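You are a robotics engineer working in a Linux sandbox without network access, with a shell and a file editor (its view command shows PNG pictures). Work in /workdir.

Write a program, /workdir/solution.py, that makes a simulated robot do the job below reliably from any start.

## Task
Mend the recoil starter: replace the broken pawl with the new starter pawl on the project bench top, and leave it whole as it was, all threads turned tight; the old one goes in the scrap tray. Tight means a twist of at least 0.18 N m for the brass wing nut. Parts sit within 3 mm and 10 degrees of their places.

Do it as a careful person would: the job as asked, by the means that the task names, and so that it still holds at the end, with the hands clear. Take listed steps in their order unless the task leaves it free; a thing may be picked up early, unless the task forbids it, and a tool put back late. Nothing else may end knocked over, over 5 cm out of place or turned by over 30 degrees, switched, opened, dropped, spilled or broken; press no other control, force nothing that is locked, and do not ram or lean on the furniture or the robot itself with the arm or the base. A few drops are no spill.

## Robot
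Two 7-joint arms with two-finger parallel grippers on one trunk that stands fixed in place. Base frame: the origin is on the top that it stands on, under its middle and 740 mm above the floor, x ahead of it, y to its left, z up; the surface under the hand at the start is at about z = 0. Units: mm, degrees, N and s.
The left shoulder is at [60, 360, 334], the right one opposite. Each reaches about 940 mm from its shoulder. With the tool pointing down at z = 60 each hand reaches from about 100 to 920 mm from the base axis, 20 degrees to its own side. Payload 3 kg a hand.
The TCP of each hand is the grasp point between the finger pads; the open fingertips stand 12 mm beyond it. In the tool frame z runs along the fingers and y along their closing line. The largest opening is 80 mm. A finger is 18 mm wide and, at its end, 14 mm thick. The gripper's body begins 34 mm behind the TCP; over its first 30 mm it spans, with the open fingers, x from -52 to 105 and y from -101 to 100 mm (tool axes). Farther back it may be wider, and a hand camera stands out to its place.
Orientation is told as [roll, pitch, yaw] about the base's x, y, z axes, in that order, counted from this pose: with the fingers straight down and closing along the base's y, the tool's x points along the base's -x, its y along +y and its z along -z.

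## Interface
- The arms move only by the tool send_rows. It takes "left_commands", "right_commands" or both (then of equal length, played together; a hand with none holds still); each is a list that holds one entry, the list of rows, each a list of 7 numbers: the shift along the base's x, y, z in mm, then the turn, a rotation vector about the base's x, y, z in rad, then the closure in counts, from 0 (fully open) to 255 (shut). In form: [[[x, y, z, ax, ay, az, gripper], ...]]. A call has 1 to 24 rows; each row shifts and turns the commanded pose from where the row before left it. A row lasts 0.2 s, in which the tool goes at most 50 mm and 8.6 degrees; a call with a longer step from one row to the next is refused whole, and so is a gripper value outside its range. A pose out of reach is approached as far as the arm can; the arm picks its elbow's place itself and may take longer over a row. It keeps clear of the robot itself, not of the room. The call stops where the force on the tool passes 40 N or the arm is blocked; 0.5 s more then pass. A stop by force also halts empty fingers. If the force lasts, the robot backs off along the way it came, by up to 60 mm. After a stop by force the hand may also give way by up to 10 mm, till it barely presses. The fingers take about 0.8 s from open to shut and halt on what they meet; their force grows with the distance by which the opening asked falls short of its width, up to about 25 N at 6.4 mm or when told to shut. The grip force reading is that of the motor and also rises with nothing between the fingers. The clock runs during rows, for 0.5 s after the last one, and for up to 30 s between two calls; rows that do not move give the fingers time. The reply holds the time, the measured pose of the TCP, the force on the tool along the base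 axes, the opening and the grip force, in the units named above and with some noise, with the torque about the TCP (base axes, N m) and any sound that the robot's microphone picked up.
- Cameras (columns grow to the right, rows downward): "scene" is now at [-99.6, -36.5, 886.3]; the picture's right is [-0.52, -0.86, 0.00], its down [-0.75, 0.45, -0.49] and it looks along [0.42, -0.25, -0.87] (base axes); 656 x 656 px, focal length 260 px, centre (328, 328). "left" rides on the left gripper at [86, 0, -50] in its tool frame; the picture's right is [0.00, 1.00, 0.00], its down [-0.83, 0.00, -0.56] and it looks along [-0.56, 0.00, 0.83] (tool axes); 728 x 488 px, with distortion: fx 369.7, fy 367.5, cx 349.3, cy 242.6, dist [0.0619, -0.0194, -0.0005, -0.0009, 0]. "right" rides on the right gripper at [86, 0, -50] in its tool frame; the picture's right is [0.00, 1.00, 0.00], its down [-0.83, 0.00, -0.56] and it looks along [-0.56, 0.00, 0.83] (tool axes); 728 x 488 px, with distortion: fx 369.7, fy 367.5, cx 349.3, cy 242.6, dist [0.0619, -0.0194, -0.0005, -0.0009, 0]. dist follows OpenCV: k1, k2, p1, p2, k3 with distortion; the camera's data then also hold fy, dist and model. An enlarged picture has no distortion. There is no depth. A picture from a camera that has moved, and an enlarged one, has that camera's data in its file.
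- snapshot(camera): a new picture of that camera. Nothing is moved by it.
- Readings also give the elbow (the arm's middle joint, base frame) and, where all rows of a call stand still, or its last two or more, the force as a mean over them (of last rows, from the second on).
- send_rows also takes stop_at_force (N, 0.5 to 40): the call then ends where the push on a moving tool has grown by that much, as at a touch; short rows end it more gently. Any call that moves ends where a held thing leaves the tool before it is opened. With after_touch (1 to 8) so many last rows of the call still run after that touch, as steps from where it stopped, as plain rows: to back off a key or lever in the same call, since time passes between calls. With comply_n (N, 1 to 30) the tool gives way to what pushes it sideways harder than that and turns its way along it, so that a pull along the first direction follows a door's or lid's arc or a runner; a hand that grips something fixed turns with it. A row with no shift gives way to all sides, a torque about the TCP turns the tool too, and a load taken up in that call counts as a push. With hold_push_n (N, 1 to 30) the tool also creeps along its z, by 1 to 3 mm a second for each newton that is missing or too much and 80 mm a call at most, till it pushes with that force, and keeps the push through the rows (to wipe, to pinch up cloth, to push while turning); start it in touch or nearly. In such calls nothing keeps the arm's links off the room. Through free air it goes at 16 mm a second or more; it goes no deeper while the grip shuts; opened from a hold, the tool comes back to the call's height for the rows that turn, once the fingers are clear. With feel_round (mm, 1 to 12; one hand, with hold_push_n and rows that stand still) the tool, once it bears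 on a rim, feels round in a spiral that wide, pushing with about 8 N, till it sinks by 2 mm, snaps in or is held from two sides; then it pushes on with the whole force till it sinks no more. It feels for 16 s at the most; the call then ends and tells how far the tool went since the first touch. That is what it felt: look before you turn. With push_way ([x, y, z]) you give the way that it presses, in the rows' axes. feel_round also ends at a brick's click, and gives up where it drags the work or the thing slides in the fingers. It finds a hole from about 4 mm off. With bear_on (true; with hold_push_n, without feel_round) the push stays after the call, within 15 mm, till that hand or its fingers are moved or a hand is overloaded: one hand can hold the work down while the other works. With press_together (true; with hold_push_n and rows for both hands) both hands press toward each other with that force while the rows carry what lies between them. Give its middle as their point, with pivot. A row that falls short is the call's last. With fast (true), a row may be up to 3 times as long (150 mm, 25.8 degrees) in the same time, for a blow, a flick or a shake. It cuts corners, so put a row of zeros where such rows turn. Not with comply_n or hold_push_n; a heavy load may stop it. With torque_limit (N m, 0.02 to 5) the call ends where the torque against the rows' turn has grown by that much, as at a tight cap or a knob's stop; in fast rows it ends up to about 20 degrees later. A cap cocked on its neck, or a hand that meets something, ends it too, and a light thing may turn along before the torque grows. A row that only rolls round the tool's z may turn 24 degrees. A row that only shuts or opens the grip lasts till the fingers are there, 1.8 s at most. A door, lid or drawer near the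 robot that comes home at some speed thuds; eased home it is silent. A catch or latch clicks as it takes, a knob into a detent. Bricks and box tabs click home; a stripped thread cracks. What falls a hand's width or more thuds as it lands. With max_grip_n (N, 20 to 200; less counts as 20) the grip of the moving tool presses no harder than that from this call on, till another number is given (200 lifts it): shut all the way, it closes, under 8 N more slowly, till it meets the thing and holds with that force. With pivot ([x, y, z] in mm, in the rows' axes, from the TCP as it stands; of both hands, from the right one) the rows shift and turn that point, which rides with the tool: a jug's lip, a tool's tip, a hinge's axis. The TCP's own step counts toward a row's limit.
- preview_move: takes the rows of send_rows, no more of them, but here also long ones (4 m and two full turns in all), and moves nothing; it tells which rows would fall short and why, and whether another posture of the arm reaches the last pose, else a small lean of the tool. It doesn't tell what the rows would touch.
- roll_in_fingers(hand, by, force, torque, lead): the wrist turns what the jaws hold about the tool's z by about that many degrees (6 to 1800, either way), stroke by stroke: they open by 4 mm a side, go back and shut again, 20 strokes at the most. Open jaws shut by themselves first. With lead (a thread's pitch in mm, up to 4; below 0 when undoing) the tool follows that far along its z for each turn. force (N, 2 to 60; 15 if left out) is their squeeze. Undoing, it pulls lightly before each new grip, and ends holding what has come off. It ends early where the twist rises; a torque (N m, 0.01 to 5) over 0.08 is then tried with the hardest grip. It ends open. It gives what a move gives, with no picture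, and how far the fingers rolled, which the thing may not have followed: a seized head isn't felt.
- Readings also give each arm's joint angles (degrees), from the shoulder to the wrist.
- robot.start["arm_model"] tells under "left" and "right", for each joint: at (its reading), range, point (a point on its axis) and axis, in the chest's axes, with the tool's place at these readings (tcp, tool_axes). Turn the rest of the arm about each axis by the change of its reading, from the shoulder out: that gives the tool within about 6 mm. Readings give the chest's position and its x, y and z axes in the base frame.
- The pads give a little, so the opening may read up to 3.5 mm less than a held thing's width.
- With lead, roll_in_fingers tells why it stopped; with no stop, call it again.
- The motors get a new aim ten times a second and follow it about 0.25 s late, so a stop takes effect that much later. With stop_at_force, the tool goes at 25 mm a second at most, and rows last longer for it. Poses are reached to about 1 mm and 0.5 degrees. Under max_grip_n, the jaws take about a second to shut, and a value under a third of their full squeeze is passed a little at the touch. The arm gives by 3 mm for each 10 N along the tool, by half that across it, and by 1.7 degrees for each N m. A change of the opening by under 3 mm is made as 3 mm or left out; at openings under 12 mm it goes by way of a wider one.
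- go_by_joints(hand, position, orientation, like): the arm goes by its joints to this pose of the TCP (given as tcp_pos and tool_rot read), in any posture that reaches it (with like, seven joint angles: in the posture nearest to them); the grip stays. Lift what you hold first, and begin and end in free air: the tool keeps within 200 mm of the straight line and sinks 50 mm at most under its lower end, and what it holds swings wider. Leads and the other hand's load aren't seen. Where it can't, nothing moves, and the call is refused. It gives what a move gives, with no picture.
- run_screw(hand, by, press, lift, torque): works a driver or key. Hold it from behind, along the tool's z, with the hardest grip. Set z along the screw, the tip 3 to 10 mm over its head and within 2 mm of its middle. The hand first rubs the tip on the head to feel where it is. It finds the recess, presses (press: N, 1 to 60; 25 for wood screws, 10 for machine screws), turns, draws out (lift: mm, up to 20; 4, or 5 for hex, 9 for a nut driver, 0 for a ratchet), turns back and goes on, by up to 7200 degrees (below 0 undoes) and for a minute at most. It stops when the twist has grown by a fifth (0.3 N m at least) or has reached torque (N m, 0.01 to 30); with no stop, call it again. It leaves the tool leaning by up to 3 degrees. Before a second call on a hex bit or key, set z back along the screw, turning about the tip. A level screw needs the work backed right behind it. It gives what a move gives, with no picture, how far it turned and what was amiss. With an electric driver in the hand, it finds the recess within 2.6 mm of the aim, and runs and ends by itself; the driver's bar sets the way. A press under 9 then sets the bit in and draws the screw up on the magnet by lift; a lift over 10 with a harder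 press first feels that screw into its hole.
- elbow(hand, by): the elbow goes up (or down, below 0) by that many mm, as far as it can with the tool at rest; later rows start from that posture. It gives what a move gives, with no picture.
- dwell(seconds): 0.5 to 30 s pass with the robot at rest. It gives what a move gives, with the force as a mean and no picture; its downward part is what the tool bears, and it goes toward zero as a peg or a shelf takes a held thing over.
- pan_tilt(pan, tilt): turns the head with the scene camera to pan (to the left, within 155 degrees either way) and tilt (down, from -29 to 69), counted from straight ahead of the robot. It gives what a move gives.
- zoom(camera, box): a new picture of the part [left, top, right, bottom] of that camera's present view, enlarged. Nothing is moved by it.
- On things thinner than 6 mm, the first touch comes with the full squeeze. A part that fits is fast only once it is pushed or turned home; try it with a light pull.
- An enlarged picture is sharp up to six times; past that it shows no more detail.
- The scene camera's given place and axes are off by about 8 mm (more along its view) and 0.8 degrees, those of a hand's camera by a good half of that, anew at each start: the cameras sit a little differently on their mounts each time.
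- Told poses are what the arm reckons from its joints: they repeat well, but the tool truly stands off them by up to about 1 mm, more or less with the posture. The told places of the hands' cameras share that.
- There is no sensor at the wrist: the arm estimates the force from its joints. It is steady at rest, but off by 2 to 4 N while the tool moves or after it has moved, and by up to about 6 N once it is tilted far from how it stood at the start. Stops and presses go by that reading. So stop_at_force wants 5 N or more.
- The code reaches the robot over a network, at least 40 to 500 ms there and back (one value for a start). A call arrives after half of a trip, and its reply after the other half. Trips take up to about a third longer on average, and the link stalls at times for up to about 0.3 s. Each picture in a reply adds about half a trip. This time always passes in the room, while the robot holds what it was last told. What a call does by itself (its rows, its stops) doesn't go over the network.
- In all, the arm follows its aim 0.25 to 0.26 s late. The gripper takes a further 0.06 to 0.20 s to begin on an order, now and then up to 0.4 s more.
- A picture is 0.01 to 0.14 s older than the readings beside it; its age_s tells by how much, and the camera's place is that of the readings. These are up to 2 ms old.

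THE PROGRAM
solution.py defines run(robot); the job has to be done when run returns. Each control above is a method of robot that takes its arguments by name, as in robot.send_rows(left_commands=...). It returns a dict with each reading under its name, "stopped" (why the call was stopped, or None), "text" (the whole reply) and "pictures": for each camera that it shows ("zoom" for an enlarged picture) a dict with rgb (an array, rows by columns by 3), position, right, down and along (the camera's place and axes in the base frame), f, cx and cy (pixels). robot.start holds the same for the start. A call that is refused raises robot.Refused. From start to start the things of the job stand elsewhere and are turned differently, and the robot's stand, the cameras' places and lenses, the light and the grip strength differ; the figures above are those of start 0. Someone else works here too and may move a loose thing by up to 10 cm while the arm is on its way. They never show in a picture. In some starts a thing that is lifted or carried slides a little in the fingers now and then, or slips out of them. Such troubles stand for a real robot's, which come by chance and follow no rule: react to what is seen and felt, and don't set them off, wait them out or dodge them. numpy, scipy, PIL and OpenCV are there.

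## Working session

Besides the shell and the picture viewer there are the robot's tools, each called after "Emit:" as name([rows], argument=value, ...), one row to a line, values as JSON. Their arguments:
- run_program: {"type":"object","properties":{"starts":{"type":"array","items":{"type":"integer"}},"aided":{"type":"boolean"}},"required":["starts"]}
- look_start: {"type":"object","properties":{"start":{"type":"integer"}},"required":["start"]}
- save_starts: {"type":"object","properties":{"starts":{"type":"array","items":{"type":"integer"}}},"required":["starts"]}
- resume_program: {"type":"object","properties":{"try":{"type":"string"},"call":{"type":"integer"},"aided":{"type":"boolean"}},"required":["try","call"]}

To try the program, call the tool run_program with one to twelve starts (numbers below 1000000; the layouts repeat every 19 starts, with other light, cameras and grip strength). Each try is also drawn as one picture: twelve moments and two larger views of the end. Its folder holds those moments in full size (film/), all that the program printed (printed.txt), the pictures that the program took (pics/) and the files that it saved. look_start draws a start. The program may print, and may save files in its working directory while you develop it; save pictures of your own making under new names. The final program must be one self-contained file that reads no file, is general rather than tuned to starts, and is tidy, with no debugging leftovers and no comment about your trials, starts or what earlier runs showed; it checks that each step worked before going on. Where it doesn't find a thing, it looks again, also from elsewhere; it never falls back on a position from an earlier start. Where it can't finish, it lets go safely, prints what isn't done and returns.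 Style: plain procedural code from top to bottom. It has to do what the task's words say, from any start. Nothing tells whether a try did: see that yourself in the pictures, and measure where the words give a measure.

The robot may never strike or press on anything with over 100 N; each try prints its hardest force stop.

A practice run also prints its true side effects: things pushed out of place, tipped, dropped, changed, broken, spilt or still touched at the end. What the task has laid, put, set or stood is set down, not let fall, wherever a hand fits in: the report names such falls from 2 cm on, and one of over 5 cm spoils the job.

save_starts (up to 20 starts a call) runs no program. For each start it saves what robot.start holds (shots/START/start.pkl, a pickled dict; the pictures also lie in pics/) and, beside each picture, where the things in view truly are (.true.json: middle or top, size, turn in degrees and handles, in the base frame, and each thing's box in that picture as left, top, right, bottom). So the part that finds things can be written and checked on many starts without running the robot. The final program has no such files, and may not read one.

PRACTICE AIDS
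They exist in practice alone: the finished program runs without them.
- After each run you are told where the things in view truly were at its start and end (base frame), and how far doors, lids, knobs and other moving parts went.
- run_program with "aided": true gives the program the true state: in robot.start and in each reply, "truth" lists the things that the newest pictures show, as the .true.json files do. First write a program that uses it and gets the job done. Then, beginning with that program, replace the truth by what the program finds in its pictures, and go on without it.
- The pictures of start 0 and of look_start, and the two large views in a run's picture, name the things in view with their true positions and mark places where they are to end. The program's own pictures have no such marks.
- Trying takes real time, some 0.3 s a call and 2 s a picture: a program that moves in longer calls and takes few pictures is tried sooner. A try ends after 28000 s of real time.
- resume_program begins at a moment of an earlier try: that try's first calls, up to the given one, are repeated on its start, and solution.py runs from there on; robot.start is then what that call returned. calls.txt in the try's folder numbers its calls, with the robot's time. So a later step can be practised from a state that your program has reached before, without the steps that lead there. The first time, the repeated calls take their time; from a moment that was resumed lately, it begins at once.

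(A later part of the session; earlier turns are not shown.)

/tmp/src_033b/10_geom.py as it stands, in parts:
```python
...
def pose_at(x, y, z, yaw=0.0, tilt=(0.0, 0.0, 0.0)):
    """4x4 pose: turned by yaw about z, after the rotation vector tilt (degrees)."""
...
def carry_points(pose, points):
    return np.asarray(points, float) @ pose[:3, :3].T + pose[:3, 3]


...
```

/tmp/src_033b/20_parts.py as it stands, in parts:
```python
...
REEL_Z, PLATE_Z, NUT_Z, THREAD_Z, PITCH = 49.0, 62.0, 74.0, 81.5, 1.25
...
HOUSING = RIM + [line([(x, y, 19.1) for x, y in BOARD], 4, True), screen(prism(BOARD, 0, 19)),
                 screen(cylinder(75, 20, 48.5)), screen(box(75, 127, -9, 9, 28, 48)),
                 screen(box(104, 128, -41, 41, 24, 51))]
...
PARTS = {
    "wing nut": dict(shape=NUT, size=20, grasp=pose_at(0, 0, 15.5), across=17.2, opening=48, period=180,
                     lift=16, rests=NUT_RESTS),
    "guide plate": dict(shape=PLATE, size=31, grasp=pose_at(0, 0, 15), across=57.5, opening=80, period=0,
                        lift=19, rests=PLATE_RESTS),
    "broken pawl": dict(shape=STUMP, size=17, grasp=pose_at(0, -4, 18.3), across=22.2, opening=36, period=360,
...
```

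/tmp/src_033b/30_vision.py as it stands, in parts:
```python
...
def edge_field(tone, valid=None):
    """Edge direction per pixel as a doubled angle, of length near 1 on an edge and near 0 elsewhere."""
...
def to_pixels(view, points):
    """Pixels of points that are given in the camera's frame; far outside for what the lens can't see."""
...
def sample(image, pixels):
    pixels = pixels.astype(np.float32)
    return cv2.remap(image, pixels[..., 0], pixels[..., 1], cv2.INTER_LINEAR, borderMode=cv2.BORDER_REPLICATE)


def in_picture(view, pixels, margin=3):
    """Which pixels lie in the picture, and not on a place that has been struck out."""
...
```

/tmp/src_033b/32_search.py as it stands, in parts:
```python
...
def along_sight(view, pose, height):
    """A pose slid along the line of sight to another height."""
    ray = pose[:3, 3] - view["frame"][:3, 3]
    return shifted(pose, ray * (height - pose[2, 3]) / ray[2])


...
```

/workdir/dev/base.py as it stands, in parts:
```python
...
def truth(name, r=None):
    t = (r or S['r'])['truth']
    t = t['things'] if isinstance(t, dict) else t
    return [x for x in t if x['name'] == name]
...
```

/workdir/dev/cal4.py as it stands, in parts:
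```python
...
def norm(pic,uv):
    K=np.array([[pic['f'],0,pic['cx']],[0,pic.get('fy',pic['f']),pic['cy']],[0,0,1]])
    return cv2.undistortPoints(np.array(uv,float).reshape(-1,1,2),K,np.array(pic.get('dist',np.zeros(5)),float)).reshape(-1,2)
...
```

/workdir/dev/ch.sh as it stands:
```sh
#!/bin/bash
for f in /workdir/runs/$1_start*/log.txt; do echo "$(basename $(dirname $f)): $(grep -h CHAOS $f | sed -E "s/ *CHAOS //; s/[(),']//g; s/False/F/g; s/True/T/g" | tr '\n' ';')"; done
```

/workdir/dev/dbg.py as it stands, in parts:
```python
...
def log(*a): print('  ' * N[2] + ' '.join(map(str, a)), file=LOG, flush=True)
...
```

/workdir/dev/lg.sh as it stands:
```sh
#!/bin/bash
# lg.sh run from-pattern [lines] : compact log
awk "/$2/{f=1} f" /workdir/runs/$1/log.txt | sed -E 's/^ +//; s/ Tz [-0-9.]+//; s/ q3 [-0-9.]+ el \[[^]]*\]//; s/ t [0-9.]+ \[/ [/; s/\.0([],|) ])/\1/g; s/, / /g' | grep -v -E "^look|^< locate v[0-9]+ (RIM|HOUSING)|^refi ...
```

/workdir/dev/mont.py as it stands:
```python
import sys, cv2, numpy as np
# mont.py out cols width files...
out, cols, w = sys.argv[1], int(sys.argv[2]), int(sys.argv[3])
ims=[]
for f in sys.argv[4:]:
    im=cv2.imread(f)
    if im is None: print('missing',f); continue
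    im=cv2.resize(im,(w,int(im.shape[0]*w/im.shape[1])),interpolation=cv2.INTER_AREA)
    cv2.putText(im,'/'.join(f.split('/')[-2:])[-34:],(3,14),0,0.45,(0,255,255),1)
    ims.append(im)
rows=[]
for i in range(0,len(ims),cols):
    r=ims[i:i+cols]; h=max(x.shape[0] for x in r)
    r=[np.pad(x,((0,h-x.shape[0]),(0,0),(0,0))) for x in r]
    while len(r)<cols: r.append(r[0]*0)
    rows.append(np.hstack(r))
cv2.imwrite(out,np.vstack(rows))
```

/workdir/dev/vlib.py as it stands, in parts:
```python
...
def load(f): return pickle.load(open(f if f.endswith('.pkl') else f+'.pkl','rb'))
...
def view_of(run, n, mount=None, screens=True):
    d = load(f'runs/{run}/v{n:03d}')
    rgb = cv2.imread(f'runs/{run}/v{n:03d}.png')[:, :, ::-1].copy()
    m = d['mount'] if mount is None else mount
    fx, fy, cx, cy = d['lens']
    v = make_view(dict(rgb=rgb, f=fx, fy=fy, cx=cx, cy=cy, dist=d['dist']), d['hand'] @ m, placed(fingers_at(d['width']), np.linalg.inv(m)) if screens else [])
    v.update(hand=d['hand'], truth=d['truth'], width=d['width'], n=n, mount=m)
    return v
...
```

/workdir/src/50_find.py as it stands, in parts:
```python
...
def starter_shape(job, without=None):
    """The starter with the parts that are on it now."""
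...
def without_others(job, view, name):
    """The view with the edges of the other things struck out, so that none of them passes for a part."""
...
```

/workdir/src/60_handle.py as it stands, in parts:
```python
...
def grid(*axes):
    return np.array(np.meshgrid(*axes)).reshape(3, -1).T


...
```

Emit:
run_program(starts=[2,4,7,9,10,13,15,17,18,5], aided=true)

```text
start 2: the program ran to its end; ended at 1426 s after 618 calls; force stops 0; side effects: none; picture: runs/037_start2/film.png
truly, at the start (base frame, mm): recoil starter middle [391.0, -205.0, 44.0], turned -68.0 degrees; guide plate middle [383.0, -185.0, 68.0], turned -68.0 degrees; starter pawl middle [152.0, -124.0, 18.0], turned -66.0 degrees; brass wing nut middle [383.0, -185.0, 83.0], turned -68.0 degrees; broken pawl middle [390.0, -215.0, 55.0], turned -68.0 degrees; scrap tray inside top [493.0, -466.0, 4.0], turned -44.0 degrees; scrap tray middle [493.0, -466.0, 15.0], turned -44.0 degrees; leaflet middle [636.0, -113.0, 133.0], turned -45.0 degrees
truly, at the end (base frame, mm): recoil starter middle [391.0, -205.0, 44.0], turned -68.0 degrees; starter pawl middle [371.0, -156.0, 55.0], turned 112.0 degrees; guide plate middle [382.0, -184.0, 68.0], turned 8.0 degrees; brass wing nut middle [383.0, -184.0, 83.0], turned -60.0 degrees; broken pawl middle [490.0, -466.0, 9.0], turned -114.0 degrees; scrap tray inside top [493.0, -466.0, 4.0], turned -44.0 degrees; scrap tray middle [493.0, -466.0, 15.0], turned -44.0 degrees; leaflet middle [636.0, -113.0, 133.0], turned -45.0 degrees
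The wing nut is tight, at about 0.41 N m.
Done: the new pawl is in, the starter is closed and the broken pawl lies in the scrap tray.

start 4: the program ran to its end; ended at 1128 s after 483 calls; force stops 0; side effects: none; picture: runs/037_start4/film.png
truly, at the start (base frame, mm): recoil starter middle [385.0, -194.0, 44.0], turned -42.0 degrees; starter pawl middle [345.0, -158.0, 55.0], turned 138.0 degrees; guide plate middle [368.0, -179.0, 68.0], turned -42.0 degrees; starter pawl middle [185.0, -107.0, 18.0], turned -35.0 degrees; brass wing nut middle [368.0, -179.0, 83.0], turned -42.0 degrees; broken pawl middle [389.0, -203.0, 55.0], turned -42.0 degrees; scrap tray inside top [486.0, -448.0, 4.0], turned -41.0 degrees; scrap tray middle [486.0, -448.0, 15.0], turned -41.0 degrees; leaflet middle [677.0, -175.0, 133.0], turned -42.0 degrees; parts board middle [182.0, -112.0, 6.0], turned -35.0 degrees
truly, at the end (base frame, mm): recoil starter middle [384.0, -192.0, 44.0], turned -42.0 degrees; starter pawl middle [345.0, -157.0, 55.0], turned 138.0 degrees; guide plate middle [368.0, -177.0, 68.0], turned -46.0 degrees; brass wing nut middle [368.0, -178.0, 83.0], turned 148.0 degrees; broken pawl middle [484.0, -448.0, 10.0], turned -90.0 degrees; scrap tray inside top [486.0, -448.0, 4.0], turned -41.0 degrees; scrap tray middle [486.0, -448.0, 15.0], turned -41.0 degrees; leaflet middle [677.0, -175.0, 133.0], turned -42.0 degrees
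The wing nut is tight, at about 0.40 N m.
Done: the new pawl is in, the starter is closed and the broken pawl lies in the scrap tray.

start 7: the program ran to its end; ended at 1616 s after 643 calls; force stops 0; side effects: none; picture: runs/037_start7/film.png
truly, at the start (base frame, mm): recoil starter middle [380.0, -254.0, 44.0], turned -44.0 degrees; starter pawl middle [342.0, -217.0, 55.0], turned 136.0 degrees; guide plate middle [364.0, -239.0, 68.0], turned -44.0 degrees; starter pawl middle [182.0, -112.0, 18.0], turned -43.0 degrees; brass wing nut middle [364.0, -239.0, 83.0], turned -44.0 degrees; broken pawl middle [383.0, -263.0, 55.0], turned -44.0 degrees; scrap tray inside top [511.0, -451.0, 4.0], turned -20.0 degrees; parts board middle [178.0, -116.0, 6.0], turned -43.0 degrees; scrap tray middle [511.0, -451.0, 15.0], turned -20.0 degrees; leaflet middle [705.0, -197.0, 133.0], turned -46.0 degrees
truly, at the end (base frame, mm): recoil starter middle [379.0, -254.0, 44.0], turned -45.0 degrees; starter pawl middle [342.0, -217.0, 55.0], turned 135.0 degrees; guide plate middle [364.0, -239.0, 68.0], turned -79.0 degrees; brass wing nut middle [364.0, -239.0, 83.0], turned 138.0 degrees; broken pawl middle [509.0, -452.0, 10.0], turned 90.0 degrees; scrap tray inside top [511.0, -451.0, 4.0], turned -20.0 degrees; scrap tray middle [511.0, -451.0, 15.0], turned -20.0 degrees; leaflet middle [705.0, -197.0, 133.0], turned -46.0 degrees
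The wing nut is tight, at about 0.50 N m.
Done: the new pawl is in, the starter is closed and the broken pawl lies in the scrap tray.

start 9: the program ran to its end; ended at 1812 s after 680 calls; force stops 0; side effects: none; picture: runs/037_start9/film.png
truly, at the start (base frame, mm): recoil starter middle [319.0, -314.0, 44.0], turned -52.0 degrees; starter pawl middle [286.0, -273.0, 55.0], turned 128.0 degrees; guide plate middle [305.0, -297.0, 68.0], turned -52.0 degrees; starter pawl middle [214.0, -134.0, 18.0], turned -38.0 degrees; brass wing nut middle [305.0, -297.0, 83.0], turned -52.0 degrees; broken pawl middle [321.0, -324.0, 55.0], turned -52.0 degrees; scrap tray inside top [501.0, -452.0, 4.0], turned -54.0 degrees; leaflet middle [602.0, -121.0, 133.0], turned -52.0 degrees; scrap tray middle [501.0, -452.0, 15.0], turned -54.0 degrees; parts board middle [210.0, -138.0, 6.0], turned -38.0 degrees
truly, at the end (base frame, mm): recoil starter middle [319.0, -314.0, 44.0], turned -52.0 degrees; starter pawl middle [286.0, -272.0, 55.0], turned 129.0 degrees; guide plate middle [305.0, -297.0, 68.0], turned -126.0 degrees; brass wing nut middle [200.0, 39.0, 8.0], turned 4.0 degrees; broken pawl middle [271.0, 10.0, 11.0], turned 96.0 degrees; scrap tray inside top [501.0, -452.0, 4.0], turned -54.0 degrees; parts board middle [210.0, -138.0, 6.0], turned -38.0 degrees; leaflet middle [602.0, -121.0, 133.0], turned -52.0 degrees; blue painting t-shirt middle [-181.0, 71.0, 44.0], its own corners (two of the hem, then the upper outer ends) [[-253.0, 132.0, 3.0], [-160.0, 77.0, 2.0], [-329.0, 37.0, 12.0], [-187.0, 162.0, 1.0]], the middle of its top edge [-125.0, -29.0, 4.0], 12% lying open
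Stopped, as the wing nut won't go on. Not done: close the starter, scrap the broken pawl.

start 10: the program ran to its end; ended at 1395 s after 615 calls; force stops 0; side effects: none; picture: runs/037_start10/film.png
truly, at the start (base frame, mm): recoil starter middle [279.0, -302.0, 44.0], turned -64.0 degrees; starter pawl middle [256.0, -254.0, 55.0], turned 116.0 degrees; guide plate middle [269.0, -282.0, 68.0], turned -64.0 degrees; starter pawl middle [165.0, -101.0, 18.0], turned -42.0 degrees; brass wing nut middle [269.0, -282.0, 83.0], turned -64.0 degrees; scrap tray inside top [501.0, -435.0, 4.0], turned -33.0 degrees; leaflet middle [652.0, -148.0, 133.0], turned -37.0 degrees; scrap tray middle [501.0, -435.0, 15.0], turned -33.0 degrees
truly, at the end (base frame, mm): recoil starter middle [278.0, -301.0, 44.0], turned -65.0 degrees; starter pawl middle [255.0, -254.0, 55.0], turned 115.0 degrees; guide plate middle [269.0, -282.0, 68.0], turned 102.0 degrees; brass wing nut middle [269.0, -282.0, 83.0], turned -58.0 degrees; broken pawl middle [500.0, -435.0, 10.0], turned -91.0 degrees; scrap tray inside top [501.0, -435.0, 4.0], turned -33.0 degrees; scrap tray middle [501.0, -435.0, 15.0], turned -33.0 degrees; leaflet middle [652.0, -148.0, 133.0], turned -37.0 degrees
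The wing nut is tight, at about 0.53 N m.
Done: the new pawl is in, the starter is closed and the broken pawl lies in the scrap tray.

start 13: the program ran to its end; ended at 1139 s after 536 calls; force stops 0; side effects: none; picture: runs/037_start13/film.png
truly, at the start (base frame, mm): recoil starter middle [336.0, -270.0, 44.0], turned -67.0 degrees; guide plate middle [327.0, -250.0, 68.0], turned -67.0 degrees; starter pawl middle [162.0, -140.0, 18.0], turned -50.0 degrees; brass wing nut middle [327.0, -250.0, 83.0], turned -67.0 degrees; broken pawl middle [336.0, -280.0, 55.0], turned -67.0 degrees; scrap tray inside top [494.0, -463.0, 4.0], turned -37.0 degrees; leaflet middle [646.0, -165.0, 133.0], turned -54.0 degrees; scrap tray middle [494.0, -463.0, 15.0], turned -37.0 degrees
truly, at the end (base frame, mm): recoil starter middle [336.0, -270.0, 44.0], turned -67.0 degrees; starter pawl middle [315.0, -221.0, 55.0], turned 113.0 degrees; guide plate middle [328.0, -250.0, 68.0], turned -54.0 degrees; brass wing nut middle [327.0, -250.0, 83.0], turned -60.0 degrees; broken pawl middle [495.0, -464.0, 10.0], turned -21.0 degrees; scrap tray inside top [494.0, -463.0, 4.0], turned -37.0 degrees; scrap tray middle [494.0, -463.0, 15.0], turned -37.0 degrees; leaflet middle [646.0, -165.0, 133.0], turned -54.0 degrees
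The wing nut is tight, at about 0.39 N m.
Done: the new pawl is in, the starter is closed and the broken pawl lies in the scrap tray.

start 15: the program ran to its end; ended at 1059 s after 469 calls; force stops 0; side effects: none; picture: runs/037_start15/film.png
truly, at the start (base frame, mm): recoil starter middle [276.0, -317.0, 44.0], turned -62.0 degrees; starter pawl middle [252.0, -270.0, 55.0], turned 118.0 degrees; guide plate middle [266.0, -297.0, 68.0], turned -62.0 degrees; starter pawl middle [184.0, -107.0, 18.0], turned -50.0 degrees; brass wing nut middle [266.0, -297.0, 83.0], turned -62.0 degrees; scrap tray inside top [516.0, -435.0, 4.0], turned -58.0 degrees; scrap tray middle [516.0, -435.0, 15.0], turned -58.0 degrees; leaflet middle [648.0, -140.0, 133.0], turned -35.0 degrees; parts board middle [179.0, -111.0, 6.0], turned -50.0 degrees
truly, at the end (base frame, mm): recoil starter middle [285.0, -315.0, 44.0], turned -62.0 degrees; starter pawl middle [264.0, -274.0, 60.0], turned 154.0 degrees; guide plate middle [230.0, -1.0, 6.0], turned -62.0 degrees; starter pawl middle [250.0, -56.0, 6.0], turned 5.0 degrees; brass wing nut middle [280.0, -69.0, 9.0], turned -2.0 degrees; broken pawl middle [281.0, 59.0, 6.0], turned -86.0 degrees; scrap tray inside top [516.0, -435.0, 4.0], turned -58.0 degrees; parts board middle [179.0, -111.0, 6.0], turned -50.0 degrees; leaflet middle [648.0, -140.0, 133.0], turned -35.0 degrees
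Stopped, as the new pawl won't go on. Not done: swap the pawl, close the starter, scrap the broken pawl.

start 17: the program ran to its end; ended at 1055 s after 523 calls; force stops 0; side effects: none; picture: runs/037_start17/film.png
truly, at the start (base frame, mm): recoil starter middle [372.0, -229.0, 44.0], turned -17.0 degrees; starter pawl middle [321.0, -214.0, 55.0], turned 163.0 degrees; guide plate middle [351.0, -223.0, 68.0], turned -17.0 degrees; starter pawl middle [175.0, -109.0, 18.0], turned -57.0 degrees; scrap tray inside top [518.0, -444.0, 4.0], turned -64.0 degrees; leaflet middle [638.0, -114.0, 133.0], turned -52.0 degrees; scrap tray middle [518.0, -444.0, 15.0], turned -64.0 degrees
truly, at the end (base frame, mm): recoil starter middle [372.0, -229.0, 44.0], turned -17.0 degrees; starter pawl middle [321.0, -213.0, 55.0], turned 159.0 degrees; guide plate middle [351.0, -223.0, 68.0], turned 94.0 degrees; brass wing nut middle [351.0, -222.0, 83.0], turned -1.0 degrees; broken pawl middle [519.0, -444.0, 10.0], turned 90.0 degrees; scrap tray inside top [518.0, -444.0, 4.0], turned -64.0 degrees; scrap tray middle [518.0, -444.0, 15.0], turned -64.0 degrees; leaflet middle [638.0, -114.0, 133.0], turned -52.0 degrees
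The wing nut is tight, at about 0.44 N m.
Done: the new pawl is in, the starter is closed and the broken pawl lies in the scrap tray.

start 18: the program ran to its end; ended at 1096 s after 285 calls; force stops 0; side effects: none; picture: runs/037_start18/film.png
truly, at the start (base frame, mm): recoil starter middle [285.0, -326.0, 44.0], turned -34.0 degrees; guide plate middle [267.0, -314.0, 68.0], turned -34.0 degrees; scrap tray inside top [476.0, -466.0, 4.0], turned -39.0 degrees; leaflet middle [668.0, -167.0, 133.0], turned -56.0 degrees; scrap tray middle [476.0, -466.0, 15.0], turned -39.0 degrees
truly, at the end (base frame, mm): recoil starter middle [302.0, -323.0, 44.0], turned -32.0 degrees; guide plate middle [230.0, -50.0, 6.0], turned -24.0 degrees; starter pawl middle [146.0, -119.0, 18.0], turned -53.0 degrees; brass wing nut middle [279.0, -107.0, 9.0], turned 5.0 degrees; scrap tray inside top [476.0, -466.0, 4.0], turned -39.0 degrees; parts board middle [142.0, -122.0, 6.0], turned -53.0 degrees
Stopped, as the broken pawl can't be found. Not done: swap the pawl, close the starter, scrap the broken pawl.

start 5: the program ran to its end; ended at 1158 s after 565 calls; force stops 0; side effects: none; picture: runs/037_start5/film.png
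truly, at the start (base frame, mm): recoil starter middle [347.0, -327.0, 44.0], turned -72.0 degrees; starter pawl middle [331.0, -276.0, 55.0], turned 108.0 degrees; guide plate middle [340.0, -306.0, 68.0], turned -72.0 degrees; starter pawl middle [205.0, -129.0, 18.0], turned -45.0 degrees; brass wing nut middle [340.0, -306.0, 83.0], turned -72.0 degrees; broken pawl middle [346.0, -337.0, 55.0], turned -72.0 degrees; scrap tray inside top [547.0, -489.0, 4.0], turned -14.0 degrees; leaflet middle [720.0, -208.0, 133.0], turned -43.0 degrees; scrap tray middle [547.0, -489.0, 15.0], turned -14.0 degrees
truly, at the end (base frame, mm): recoil starter middle [346.0, -326.0, 44.0], turned -73.0 degrees; starter pawl middle [331.0, -276.0, 55.0], turned 109.0 degrees; guide plate middle [339.0, -305.0, 68.0], turned -169.0 degrees; brass wing nut middle [340.0, -305.0, 83.0], turned -72.0 degrees; broken pawl middle [550.0, -488.0, 10.0], turned -8.0 degrees; scrap tray inside top [547.0, -489.0, 4.0], turned -14.0 degrees; scrap tray middle [547.0, -489.0, 15.0], turned -14.0 degrees; leaflet middle [720.0, -208.0, 133.0], turned -43.0 degrees
The wing nut is tight, at about 0.51 N m.
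Done: the new pawl is in, the starter is closed and the broken pawl lies in the scrap tray.
```

```bash
cd /workdir; dev/ch.sh 037; cat > dev/ev.sh <<'P'
#!/bin/bash
# ev.sh run from-pattern [lines]: main events only
awk "/$2/{f=1} f" /workdir/runs/$1/log.txt | grep -E "CHAOS|TRUTH|held thing left|< seek|> close_on|< close_on  = False|held_properly  =|< see_held|> set_right|=====|< set_down  = False|lower_onto  =|> set_aside|< lower|see_part  = |match_both" | sed -E 's/^ +//; s/ F \[.*!! stopped in row/ row/; s/; the commanded.*//; s/ t [0-9.]+ \[/ [/; s/\.0([],|) ])/\1/g; s/, / /g; s/ left//; s/  +/ /g' | cut -c1-140 | head -${3:-60}
P
chmod +x dev/ev.sh; dev/ev.sh 037_start15 "CHAOS .'new pawl" 75
```

```text
037_start10: broken pawl F F r 147;new pawl T F r 161;guide plate T F r 85;wing nut T F r 96;
037_start13: wing nut F F r 162;new pawl T F r 44;guide plate T F r 136;broken pawl F T r 50;
037_start15: wing nut F F r 41;new pawl T F r 8;
037_start17: guide plate F F r 28;broken pawl F F r 72;guide plate T F r 164;wing nut T F r 163;
037_start18: wing nut F F r 84;guide plate F F r 158;broken pawl F F r 76;
037_start2: wing nut F F r 160;guide plate F F r 57;broken pawl F F r 79;guide plate T F r 57;wing nut T F r 145;broken pawl F T r 134;
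037_start4: wing nut F F r 137;guide plate F F r 122;broken pawl F F r 113;wing nut T F r 135;
037_start5: wing nut F F r 169;broken pawl F F r 104;guide plate T F r 117;wing nut T F r 21;broken pawl F T r 100;
037_start7: guide plate F F r 79;broken pawl F F r 42;new pawl T F r 133;guide plate T F r 22;
037_start9: wing nut F F r 47;guide plate F F r 145;broken pawl F F r 145;guide plate T F r 136;
CHAOS ('new pawl' True False) r 8
TRUTH starter pawl [254 -251 55] 30 90
TRUTH starter pawl [261 -267 55] 118 0
< lower_onto = False 
< match_both ['v50' 'v52'] new pawl = [0.71 (257 -256.2 54.3|-0.4 t90)]
< seek = None (257 -256.2 54.3|-0.4 t90)
< see_part = True (257.3 -255.7 54.2|0.7 t90)
> close_on new pawl (257.3 -255.7 54.2|0.7 t90) [(251.2 -245.5 62.5|-59 t0) 41.99 30.99]
< lower 62.49 = -1.19 
TRUTH starter pawl [255 -251 56] 34 90
TRUTH starter pawl [250 -255 58] 32 90
TRUTH starter pawl [261 -267 55] 118 0
TRUTH starter pawl [250 -254 55] 31 90
< close_on = False 
< match_both ['v55' 'v57'] new pawl = [0.74 (253.8 -259.1 54.4|54.2 t90.2)]
< seek = None (253.8 -259.1 54.4|54.2 t90.2)
< see_part = True (253.8 -258.9 54.4|55.2 t90.2)
> close_on new pawl (253.8 -258.9 54.4|55.2 t90.2) [(253.8 -259 62.7|-58.2 t0) 41.96 30.96]
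< lower 62.74 = -0.04 
TRUTH starter pawl [252 -253 55] 42 90
TRUTH starter pawl [260 -268 55] 120 0
TRUTH starter pawl [264 -274 60] 154 19
TRUTH starter pawl [252 -252 64] 31 90
< see_held = True (-0.1 2.5 -12.7|98.3 t91.2)
< held_properly = False 
> set_right 
> set_aside 
TRUTH starter pawl [281 26 92] 4 90
TRUTH starter pawl [264 -274 60] 154 19
TRUTH starter pawl [282 27 123] 4 90
TRUTH starter pawl [281 26 92] 4 90
TRUTH starter pawl [264 -274 60] 154 19
TRUTH starter pawl [281 34 45] -72 28
TRUTH starter pawl [281 34 30] -72 28
TRUTH starter pawl [264 -274 60] 154 19
TRUTH brass wing nut [281 -69 9] -1 1
< lower 26.95 = 2.35 
TRUTH starter pawl [285 26 6] 29 0
< match_both ['v61' 'v63'] new pawl = [0.84 (285.6 26 1.2|29 t1.9)]
< seek = None (285.6 26 1.2|29 t1.9)
< see_part = True (284.6 27.5 1.1|29.1 t1.9)
> close_on new pawl (284.6 27.5 1.1|29.1 t1.9) [(282.1 32.3 14.6|-60.9 t0) 21.86 10.86]
< lower 14.56 = -0.56 
TRUTH starter pawl [285 26 19] 28 0
< see_held = False 
< held_properly = False 
> set_right 
> set_aside 
TRUTH starter pawl [264 -274 60] 154 19
TRUTH starter pawl [250 -57 17] 5 0
TRUTH starter pawl [250 -57 6] 5 0
TRUTH starter pawl [264 -274 60] 154 19
< lower 10.25 = 3.85 
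< see_part = True (250.5 -56 1.2|5.7 t2.1)
< see_part = True (250.4 -56.1 1.2|5 t2.1)
> close_on new pawl (250.4 -56.1 1.2|5 t2.1) [(250 -50.7 14.6|-85 t0) 21.83 10.83]
< lower 14.57 = 1.53 
TRUTH starter pawl [250 -58 20] 5 0
< see_held = True (5.8 -0 -15.1|90.5 t0.8)
< held_properly = False 
> set_right 
> set_aside 
TRUTH starter pawl [251 -57 6] 4 0
TRUTH starter pawl [264 -274 60] 154 19
< lower 12.27 = 2.83 
< see_part = True (251.2 -56.9 0.1|5.2 t0.7)
< see_part = True (251.3 -56.8 0|5.2 t0.7)
> close_on new pawl (251.3 -56.8 0|5.2 t0.7) [(250.9 -51.6 13.6|-84.8 t0) 21.65 10.65]
< lower 13.64 = 0.06 
TRUTH starter pawl [251 -57 20] 5 0
< see_held = True (4.8 -0.1 -12.8|90.2 t0.7)
< held_properly = False 
> set_right 
> set_aside 
TRUTH starter pawl [250 -56 6] 4 0
```

```bash
cd /workdir && dev/ev.sh 037_start9 "> put_on wing nut" 46; echo; dev/lg.sh 037_start18 "CHAOS .'broken" 14 150; awk "/CHAOS .'broken/{f=1} f" runs/037_start18/log.txt | grep -E "match_part|match_both|look v.* left" | sed -E 's/^ +//; s/broken pawl//' | grep -v "^look" | awk '{s=$0; sub(/.*= \[/,"",s); if (s+0>0.42) print}' | cut -c1-140
```

```text
< see_part = True (281.3 -56 14.3|-175.1 t134.5)
> close_on wing nut (281.3 -56 14.3|-175.1 t134.5) [(280.7 -50.1 14.1|-84.4 t0) 48.06 37.06]
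< lower 14.05 = -1.15 
TRUTH brass wing nut [281 -50 25] 5 133
< see_held = True (5.8 -0.4 0.8|-92 t133.4)
< held_properly = False 
> set_right 
> set_aside 
TRUTH brass wing nut [200 21 99] 4 133
TRUTH brass wing nut [200 25 43] 4 71
TRUTH brass wing nut [201 25 25] 4 71
< lower 26.95 = -0.15 
TRUTH brass wing nut [199 38 8] 5 133
< match_both ['v105' 'v107'] wing nut = [0.80 (199.1 31.4 14.3|-175.2 t134.5)]
< seek = None (199.1 31.4 14.3|-175.2 t134.5)
< see_part = True (199.2 31.5 14.2|-175.3 t134.5)
> close_on wing nut (199.2 31.5 14.2|-175.3 t134.5) [(198.6 37.5 14.1|-84.9 t0) 48.03 37.03]
< lower 14.08 = 0.72 
TRUTH brass wing nut [199 38 24] 5 133
< see_held = True (6.2 -0.3 -1.1|-91.5 t133.2)
< held_properly = False 
> set_right 
> set_aside 
TRUTH brass wing nut [200 21 98] 4 133
TRUTH brass wing nut [199 26 42] 4 72
TRUTH brass wing nut [199 26 24] 4 72
< lower 26.95 = -0.55 
TRUTH brass wing nut [199 38 8] 5 133
< match_both ['v114' 'v116'] wing nut = [0.76 (199.5 30.8 14.4|-174.7 t132.7)]
< seek = None (199.5 30.8 14.4|-174.7 t132.7)
< see_part = True (199.1 31.4 14.1|-176.1 t132.7)
> close_on wing nut (199.1 31.4 14.1|-176.1 t132.7) [(198.6 37.6 14.3|-85.6 t0) 48.04 37.04]
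< lower 14.30 = -0.50 
TRUTH brass wing nut [199 37 24] 4 133
< see_held = True (6.8 -0.1 -0.2|-91.4 t133.1)
< held_properly = False 
> set_right 
> set_aside 
TRUTH brass wing nut [200 20 99] 5 133
TRUTH brass wing nut [200 25 41] 5 71
TRUTH brass wing nut [200 26 24] 5 71
< lower 26.95 = 0.05 
TRUTH brass wing nut [199 38 8] 5 133
< match_both ['v120' 'v122'] wing nut = [0.78 (199.4 30.8 14.3|-174.4 t132.4)]
< seek = None (199.4 30.8 14.3|-174.4 t132.4)
< see_part = True (199 31.4 14|-176 t132.4)

CHAOS ('broken pawl' False False) r 76
send#215 l 2 [308.2 -324.5 122] [0.3 0.2 -32.9] F [-0.6 -0.8 0.5] w 0 
TRUTH broken pawl [311 -332 57] -154 25
send#216 l 1 [308.2 -324.5 122] [0.3 0.2 -32.9] F [-0.8 -0.8 0.3] w 0 
> let_go left
send#217 l 1 [308.2 -324.5 121.9] [0.3 0.2 -32.9] F [-0.6 -0.7 0.4] w 36 
send#218 l 3 [308.2 -324 156.6] [-0.3 0.1 -32.9] F [1.6 0 -0.3] w 36 
> seek left broken pawl
< in_reach left (302 -302.3 190|-65 t0) = True 
send#220 l 8 [302.2 -302.5 189.9] [0.2 -0.1 -65.2] F [1 -0.1 -0.8] w 79.6 
< match_part v59 broken pawl (310.4 -320.5 104.5|-32.8 t0.4) = [0.36 (344.8 -370.1 59.9|86.8 t60)]
< match_part v60 broken pawl (356.2 -357.1 60.3|63.9 t94.3) = [0.42 (357.4 -357.9 61.6|157.1 t90)]
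< in_reach left (330.3 -322.2 190|175 t0) = True 
send#225 l 19 [331.3 -321.7 190.2] [0.1 0.1 175.1] F [-0.2 0.6 0.5] w 79.6 
< match_part v65  (352.2 -332.2 55.4|-33.1 t0.6) = [0.48 (364.0 -343.5 53.6|147.3 t50.0)]
< match_part v67  (352.6 -361.8 59.9|-115.8 t88.8) = [0.45 (350.9 -360.6 56.5|-23.3 t90.0)]
< match_part v70  (364.0 -343.5 53.6|147.3 t50.0) = [0.55 (354.2 -337.9 61.8|-127.0 t125.8)]
< match_part v71  (350.9 -360.6 56.5|-23.3 t90.0) = [0.65 (355.9 -344.8 56.3|51.2 t52.8)]
< match_both ['v65', 'v73']  = [0.43 (344.1 -334.6 79.1|147.7 t47.0)]
< match_part v75  (500.9 -56.4 11.6|108.5 t99.1) = [0.53 (482.0 -44.5 21.2|101.9 t148.7)]
< match_part v77  (355.9 -344.8 56.3|51.2 t52.8) = [0.43 (364.0 -351.8 54.5|-119.7 t90.0)]
< match_part v78  (482.0 -44.5 21.2|101.9 t148.7) = [0.50 (482.9 -50.9 17.5|-57.0 t90.0)]
< match_part v79  (536.1 -106.3 6.1|100.8 t6.0) = [0.50 (537.3 -105.5 22.6|91.9 t171.8)]
< match_part v80  (310.4 -320.5 104.5|-32.8 t0.4) = [0.54 (357.1 -361.2 55.4|45.5 t97.7)]
< match_part v84  (355.9 -344.8 56.3|51.2 t52.8) = [0.52 (348.9 -335.4 56.7|58.0 t60.0)]
```

```bash
cd /workdir && awk "/CHAOS .'broken/{f=1} f" runs/037_start18/log.txt | grep -E "match_part" | sed -E 's/^ +//; s/broken pawl//' | head -16 | cut -c1-120; python dev/mont.py /tmp/m.png 3 520 runs/037_start18/v058.png runs/037_start18/v059.png runs/037_start18/v061.png runs/037_start18/v062.png runs/037_start18/v063.png runs/037_start18/v068.png
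```

```text
< match_part v59  (310.4 -320.5 104.5|-32.8 t0.4) = [0.36 (344.8 -370.1 59.9|86.8 t60.0)]
< match_part v60  (356.2 -357.1 60.3|63.9 t94.3) = [0.42 (357.4 -357.9 61.6|157.1 t90.0)]
< match_part v62  (283.1 -393.0 5.9|-86.4 t2.0) = [0.39 (318.8 -386.5 61.6|-161.5 t90.0)]
< match_part v63  (310.4 -320.5 104.5|-32.8 t0.4) = [0.16 (275.5 -311.0 62.0|85.6 t0.0)]
< match_part v65  (352.2 -332.2 55.4|-33.1 t0.6) = [0.48 (364.0 -343.5 53.6|147.3 t50.0)]
< match_part v66  (341.0 -431.0 5.7|-120.7 t2.7) = [0.33 (332.8 -399.4 62.8|139.5 t90.2)]
< match_part v67  (352.6 -361.8 59.9|-115.8 t88.8) = [0.45 (350.9 -360.6 56.5|-23.3 t90.0)]
< match_part v68  (453.6 -370.4 13.1|158.7 t88.7) = [0.35 (462.4 -390.5 11.7|-111.5 t30.0)]
< match_part v70  (364.0 -343.5 53.6|147.3 t50.0) = [0.55 (354.2 -337.9 61.8|-127.0 t125.8)]
< match_part v71  (350.9 -360.6 56.5|-23.3 t90.0) = [0.65 (355.9 -344.8 56.3|51.2 t52.8)]
< match_part v72  (271.7 -105.7 6.0|-118.5 t3.5) = [0.36 (271.0 -104.8 10.4|63.8 t171.5)]
< match_part v73  (310.4 -320.5 104.5|-32.8 t0.4) = [0.20 (334.7 -434.2 25.5|-121.5 t90.0)]
< match_part v74  (422.0 -378.2 11.5|8.8 t91.9) = [0.09 (429.0 -367.6 13.1|109.5 t90.0)]
< match_part v75  (500.9 -56.4 11.6|108.5 t99.1) = [0.53 (482.0 -44.5 21.2|101.9 t148.7)]
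< match_part v77  (355.9 -344.8 56.3|51.2 t52.8) = [0.43 (364.0 -351.8 54.5|-119.7 t90.0)]
< match_part v78  (482.0 -44.5 21.2|101.9 t148.7) = [0.50 (482.9 -50.9 17.5|-57.0 t90.0)]
```

View /tmp/m.png

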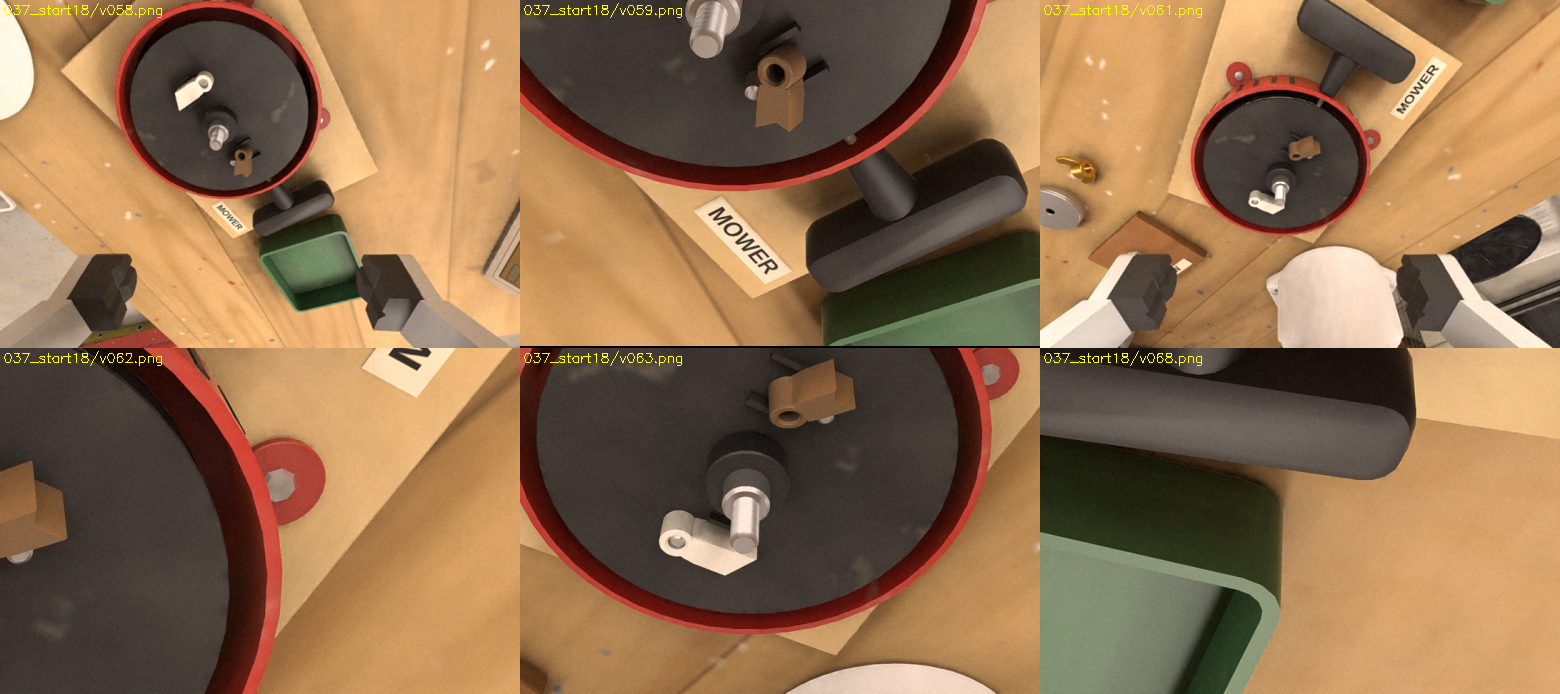

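```bash
cd /workdir && cat > dev/seekset.py <<'P'
import re,glob,pickle,os,numpy as np
out=[]
for f in sorted(glob.glob('runs/*/log.txt')):
    run=f[5:-8]
    if run<'027' or not os.path.exists(f'runs/{run}/state_open_the_starter.pkl'): continue
    L=open(f).read().split('\n'); step=None; truth={}
    for i,l in enumerate(L):
        if l.startswith('====='): step=l.split()[1]
        m=re.match(r'\s*TRUTH (.*?) (\[.*?\]) (\S+) (\S+)',l)
        if m: truth[m[1]]=(eval(m[2]),float(m[4]))
        m=re.match(r'\s*> seek (\w+) (.*)',l)
        if not m or step=='find_the_things': continue
        hand,name=m[1],m[2].strip(); views=[]; res=None
        for x in L[i+1:]:
            k=re.match(r'\s*look v(\d+)',x)
            if k:
                d=pickle.load(open(f'runs/{run}/v{int(k[1]):03d}.pkl','rb'))
                if np.any(d['dist']): views.append(int(k[1]))
            if '< seek' in x: res=x; break
        key={'wing nut':'brass wing nut'}.get(name,name)
        if name=='new pawl':
            if not res: continue
            n=re.search(r'\((\S+) (\S+) (\S+)\|(\S+) t(\S+)\)',res); c=[float(n[1]),float(n[2]),float(n[3])+5*(float(n[5])<45)]; tilt=float(n[5])
        elif key in truth:
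            c,tilt=truth[key]
            for x in L[i+1:]:
                t=re.match(r'\s*TRUTH %s (\[.*?\]) (\S+) (\S+)'%key,x)
                if t: c,tilt=eval(t[1]),float(t[3])
                if '< seek' in x: break
        else: continue
        out.append(dict(run=run,name=name,hand=hand,views=views[:3],c=c,tilt=tilt,ok=bool(res)))
pickle.dump(out,open('dev/seekset.pkl','wb')); print(len(out), sum(not o['ok'] for o in out))
P
python dev/seekset.py; cat > dev/q14.py <<'P'
exec(open('dev/vlib.py').read())
import sys,time
S=pickle.load(open('dev/seekset.pkl','rb'))
def job_of(o,n):
    job=load(f"runs/{o['run']}/state_open_the_starter"); job.update(load(f"runs/{o['run']}/v{n:03d}")['job']); return job
exec(open('dev/_blobs.py').read())
rows=[]
for o in S[::int(sys.argv[1])]:
    r=[]
    for n in o['views'][:2]:
        job=job_of(o,n); v=view_of(o['run'],n); near=job['at'][o['name']]
        H=blob_hints(job,without_others(job,v,o['name']),o['name'],near)
        t=along_sight(v,pose_at(*o['c']),20)[:2,3]
        d=[np.hypot(*(h[:2,3]-t)) for h in H]
        k=next((i for i,x in enumerate(d) if x<16),99); r.append((k,round(d[k]) if k<99 else None))
    rows.append((o,r))
    if max(k for k,_ in r)>2: print(o['run'],o['name'],o['views'],o['c'],o['tilt'],r)
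for name in PARTS:
    K=np.array([k for o,r in rows if o['name']==name for k,_ in r]); D=[d for o,r in rows if o['name']==name for _,d in r if d is not None]
    if len(K): print(name,len(K),[round((K<=j).mean(),2) for j in (0,1,2,4,7)],np.percentile(D,[50,90]))
P
cat > dev/_blobs.py <<'P'
def blob_hints(job, view, name, near, show=None):
    level, radius, size = 20, 190, PARTS[name]["size"]
    cells = np.arange(-radius, radius + 1.0)
    xs, ys = np.meshgrid(near[0, 3] + cells, near[1, 3] + cells)
    points = np.c_[xs.ravel(), ys.ravel(), np.full(xs.size, level)]
    pixels = to_pixels(view, carry_points(np.linalg.inv(view["frame"]), points)).reshape(*xs.shape, 2)
    valid = in_picture(view, pixels) & (xs - 395 - 0.9 * np.maximum(0, -20 - ys) < 0)
    field, _ = edge_field(cv2.GaussianBlur(sample(view["tone"], pixels), (0, 0), 1.0), valid)
    blur = lambda a: cv2.GaussianBlur(a, (0, 0), size * 0.5)
    score = blur(np.linalg.norm(field, axis=2)) - np.linalg.norm(blur(field), axis=2)
    if show is not None: show += [sample(view['rgb'], pixels), np.dstack([np.linalg.norm(field, axis=2) * 255] * 3).astype(np.uint8), np.dstack([np.clip(score * 500, 0, 255)] * 3).astype(np.uint8)]
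    peaks = (score == cv2.dilate(score, np.ones((15, 15)))) & (score > 0.02)
    order = np.argsort(-score[peaks])[:12]
    return [pose_at(x, y, level) for x, y in zip(xs[peaks][order], ys[peaks][order])]
P
time python dev/q14.py 4 | tail -40
```

```text
294 3
027_start13 broken pawl [57, 62] [216.0, -181.0, 6.0] 180.0 [(0, 10), (99, None)]
027_start13 new pawl [122] [271.8, -225.5, 54.0] 0.0 [(10, 15)]
027_start17 guide plate [30, 34] [364.0, -211.0, 72.0] 39.0 [(99, None), (99, None)]
027_start17 new pawl [51] [198.4, -123.6, 17.1] 0.0 [(99, None)]
027_start4 guide plate [32] [275.0, -77.0, 6.0] 0.0 [(4, 11)]
029_start3 broken pawl [142, 146, 152] [306.0, -256.0, 60.0] 90.0 [(3, 2), (4, 10)]
029_start3 broken pawl [281, 284, 288] [306.0, -256.0, 60.0] 90.0 [(2, 3), (5, 9)]
029_start3 broken pawl [389, 394, 401] [306.0, -256.0, 60.0] 90.0 [(99, None), (10, 7)]
029_start5 new pawl [48, 51] [239.9, 39.3, 11.5] 177.7 [(99, None), (0, 15)]
029_start5 guide plate [80, 82] [266.0, -154.0, 14.0] 17.0 [(3, 12), (99, None)]
029_start9 wing nut [34] [303.0, -277.0, 83.0] 0.0 [(4, 3)]
033_start0 new pawl [77, 79] [279.8, 54.5, 4.8] 89.9 [(8, 11), (7, 12)]
033_start0 new pawl [101, 103] [279.2, 54.4, 5.1] 90.4 [(8, 12), (6, 13)]
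033_start0 new pawl [125, 127] [281.1, 54.3, 5.2] 90.6 [(8, 12), (9, 14)]
033_start0 new pawl [158, 160, 163] [280.8, 53.7, 5.2] 91.4 [(9, 11), (8, 15)]
033_start16 guide plate [75, 79] [388.0, -174.0, 46.0] 54.0 [(99, None), (99, None)]
033_start3 wing nut [35, 39] [287.0, -296.0, 90.0] 0.0 [(99, None), (8, 11)]
033_start3 new pawl [65, 67] [207.9, -186.1, 5.0] 1.5 [(99, None), (99, None)]
033_start6 guide plate [41, 43] [280.0, 21.0, 6.0] 0.0 [(2, 8), (3, 8)]
034_start0 new pawl [73, 75] [283.1, -124.5, 6.0] 86.1 [(5, 15), (3, 15)]
034_start0 new pawl [95, 97] [272.4, 43.8, 6.6] 90.7 [(99, None), (99, None)]
034_start0 new pawl [116, 118] [249.5, 43.9, 5.2] 90.2 [(0, 16), (99, None)]
034_start16 guide plate [63, 65] [273.0, 6.0, 6.0] 0.0 [(3, 10), (5, 5)]
034_start16 broken pawl [126, 130, 133] [559.0, -486.0, 9.0] 90.0 [(5, 12), (1, 13)]
037_start10 guide plate [87, 89] [280.0, 32.0, 6.0] 0.0 [(1, 8), (4, 4)]
037_start13 new pawl [44, 46] [266.0, -223.6, 54.6] 4.1 [(99, None), (99, None)]
037_start15 new pawl [54, 56] [253.8, -259.1, 54.4] 90.2 [(5, 16), (99, None)]
037_start18 wing nut [31, 36] [296.0, -226.0, 29.0] 90.0 [(3, 7), (0, 4)]
037_start18 broken pawl [58, 61, 64] [311.0, -332.0, 57.0] 25.0 [(11, 10), (11, 7)]
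037_start5 guide plate [54, 56] [293.0, -210.0, 20.0] 31.0 [(3, 9), (99, None)]
037_start7 guide plate [84, 86] [281.0, 39.0, 6.0] 0.0 [(0, 9), (3, 5)]
037_start9 wing nut [29, 34] [312.0, -243.0, 57.0] 133.0 [(0, 7), (3, 5)]
wing nut 40 [np.float64(0.57), np.float64(0.85), np.float64(0.88), np.float64(0.95), np.float64(0.95)] [ 7.  13.2]
guide plate 36 [np.float64(0.36), np.float64(0.56), np.float64(0.61), np.float64(0.81), np.float64(0.83)] [ 8. 12.]
broken pawl 37 [np.float64(0.3), np.float64(0.57), np.float64(0.76), np.float64(0.81), np.float64(0.86)] [10.  12.6]
new pawl 24 [np.float64(0.08), np.float64(0.08), np.float64(0.08), np.float64(0.12), np.float64(0.29)] [14.5 15.7]
real	0m15.034s
user	0m28.508s
sys	0m0.236s
```

```bash
cd /workdir && cat > dev/q15.py <<'P'
exec(open('dev/vlib.py').read())
import sys,time
S=pickle.load(open('dev/seekset.pkl','rb'))
def job_of(o,n):
    job=load(f"runs/{o['run']}/state_open_the_starter"); job.update(load(f"runs/{o['run']}/v{n:03d}")['job']); return job
def bright_spots(job, view, name):
    """The lightest places on the dark reel that nothing known accounts for."""
    back, green = np.linalg.inv(view["frame"]) @ job["starter"], view["tone"][..., 1].copy()
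    spots = grid(range(-70, 71), range(-70, 71), REEL_Z + 5).reshape(141, 141, 3)
    pixels = to_pixels(view, carry_points(back, spots.reshape(-1, 3))).reshape(141, 141, 2)
    for piece in starter_shape(job, name)[len(HOUSING):]:
        hull = cv2.convexHull(to_pixels(view, carry_points(back, piece["points"])).astype(np.int32))
        cv2.fillConvexPoly(green, hull, 0)
    green = sample(green, pixels)
    free = (green > 3) & (np.hypot(spots[..., 0], spots[..., 1]) < 70) & in_picture(view, pixels)
    if not free.any(): return []
    light = cv2.GaussianBlur(np.clip(green - np.median(green[free]), 0, 0.6) * free, (0, 0), 5)
    peaks = (light == cv2.dilate(light, np.ones((21, 21)))) & (light > 0.1)
    return [job["starter"] @ pose_at(*spot) for spot in spots[peaks][np.argsort(-light[peaks])]], np.sort(light[peaks])[::-1]
seen=set(); other=[]
for o in S:
    r=[]
    for n in o['views'][:2]:
        job=job_of(o,n); rr=np.hypot(*(np.array(o['c'][:2])-job['starter'][:2,3]))
        key=(o['run'],o['name'],tuple(np.round(np.array(o['c'])/4)))
        if key in seen: break
        v=view_of(o['run'],n); R=bright_spots(job,v,o['name'])
        if not R: continue
        H,sc=R
        if rr>78: other.append(sc[0] if len(sc) else 0); continue
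        t=along_sight(v,pose_at(*o['c']),54)[:2,3]
        d=[np.hypot(*(h[:2,3]-t)) for h in H]
        k=next((i for i,x in enumerate(d) if x<16),99); r.append((k,round(d[k]),round(float(sc[k]),2)) if k<99 else None)
    seen.add(key)
    if r: print(o['run'],o['name'],o['views'][:2],round(rr),o['c'][2],o['tilt'],r)
print(np.percentile(other,[10,50,90]))
P
time python dev/q15.py
```

```text
027_start13 new pawl [122] 61 54.0 0.0 [(0, 2, 0.48)]
027_start17 guide plate [30, 34] 18 72.0 39.0 [None, None]
027_start17 broken pawl [42] 41 55.0 0.0 [(1, 4, 0.24)]
027_start17 guide plate [60, 62] 47 60.0 19.0 [(1, 16, 0.59), (0, 12, 0.55)]
027_start19 wing nut [63, 66] 53 58.0 90.0 [(0, 7, 0.39), (0, 1, 0.45)]
027_start19 wing nut [69] 37 58.0 0.0 [(2, 3, 0.26)]
029_start2 wing nut [28] 1 90.0 0.0 [None]
029_start3 broken pawl [34, 40] 46 60.0 90.0 [(0, 9, 0.23), (0, 3, 0.24)]
029_start5 guide plate [31] 1 68.0 0.0 [None]
029_start5 wing nut [95] 57 58.0 0.0 [(1, 3, 0.29)]
029_start5 broken pawl [118, 123] 51 55.0 0.0 [(1, 4, 0.26), (0, 5, 0.24)]
029_start7 wing nut [27, 32] 16 83.0 90.0 [None, None]
029_start7 broken pawl [50, 53] 53 54.0 90.0 [(1, 9, 0.24), (0, 2, 0.26)]
029_start7 wing nut [78] 57 58.0 0.0 [(0, 3, 0.31)]
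029_start8 wing nut [27, 32] 59 58.0 90.0 [(0, 9, 0.42), (0, 3, 0.41)]
029_start8 wing nut [69, 71] 70 59.0 5.0 [(1, 6, 0.25), (0, 6, 0.14)]
029_start9 wing nut [27, 29] 21 83.0 0.0 [None, None]
029_start9 wing nut [91] 46 58.0 0.0 [(1, 3, 0.26)]
033_start0 broken pawl [58, 60] 31 55.0 0.0 [None, None]
033_start10 broken pawl [49, 54] 69 53.0 40.0 [(1, 6, 0.2), (0, 4, 0.22)]
033_start14 wing nut [30, 32] 59 58.0 0.0 [(1, 4, 0.29), (0, 4, 0.24)]
033_start3 wing nut [30, 32] 1 90.0 0.0 [None, None]
033_start3 broken pawl [48, 50] 55 54.0 90.0 [(0, 4, 0.24), (0, 4, 0.27)]
034_start0 wing nut [31, 33] 40 58.0 0.0 [(1, 2, 0.28), (0, 3, 0.24)]
034_start0 guide plate [146, 148] 57 55.0 1.0 [(1, 16, 0.59), (0, 13, 0.6)]
034_start1 guide plate [43, 45] 9 76.0 61.0 [None, None]
037_start13 new pawl [44, 46] 66 54.6 4.1 [(0, 5, 0.47), (0, 7, 0.48)]
037_start13 broken pawl [101, 103] 60 55.0 0.0 [(0, 4, 0.22), (0, 3, 0.28)]
037_start15 wing nut [32, 34] 68 58.0 30.0 [(1, 7, 0.3), (0, 4, 0.26)]
037_start15 new pawl [49, 51] 43 54.3 90.0 [(0, 7, 0.47), (0, 7, 0.54)]
037_start15 new pawl [54, 56] 42 54.4 90.2 [(0, 9, 0.43), (0, 7, 0.51)]
037_start17 guide plate [32, 34] 0 68.0 0.0 [None, None]
037_start17 broken pawl [46, 48] 44 55.0 0.0 [(2, 5, 0.24), (0, 2, 0.29)]
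037_start18 broken pawl [58, 61] 34 57.0 25.0 [(0, 8, 0.22), (0, 2, 0.19)]
037_start2 guide plate [37, 39] 42 56.0 4.0 [None, None]
037_start2 wing nut [101, 103] 0 90.0 0.0 [None, None]
037_start5 wing nut [71, 76] 61 58.0 90.0 [(0, 8, 0.36), (0, 4, 0.45)]
037_start7 broken pawl [43, 45] 40 55.0 180.0 [None, (0, 3, 0.24)]
037_start7 guide plate [90, 92] 38 61.0 14.0 [None, None]
037_start9 wing nut [29, 34] 54 57.0 133.0 [(0, 8, 0.43), (0, 2, 0.37)]
[0.   0.23 0.38]
real	0m15.069s
user	0m14.213s
sys	0m0.424s
```

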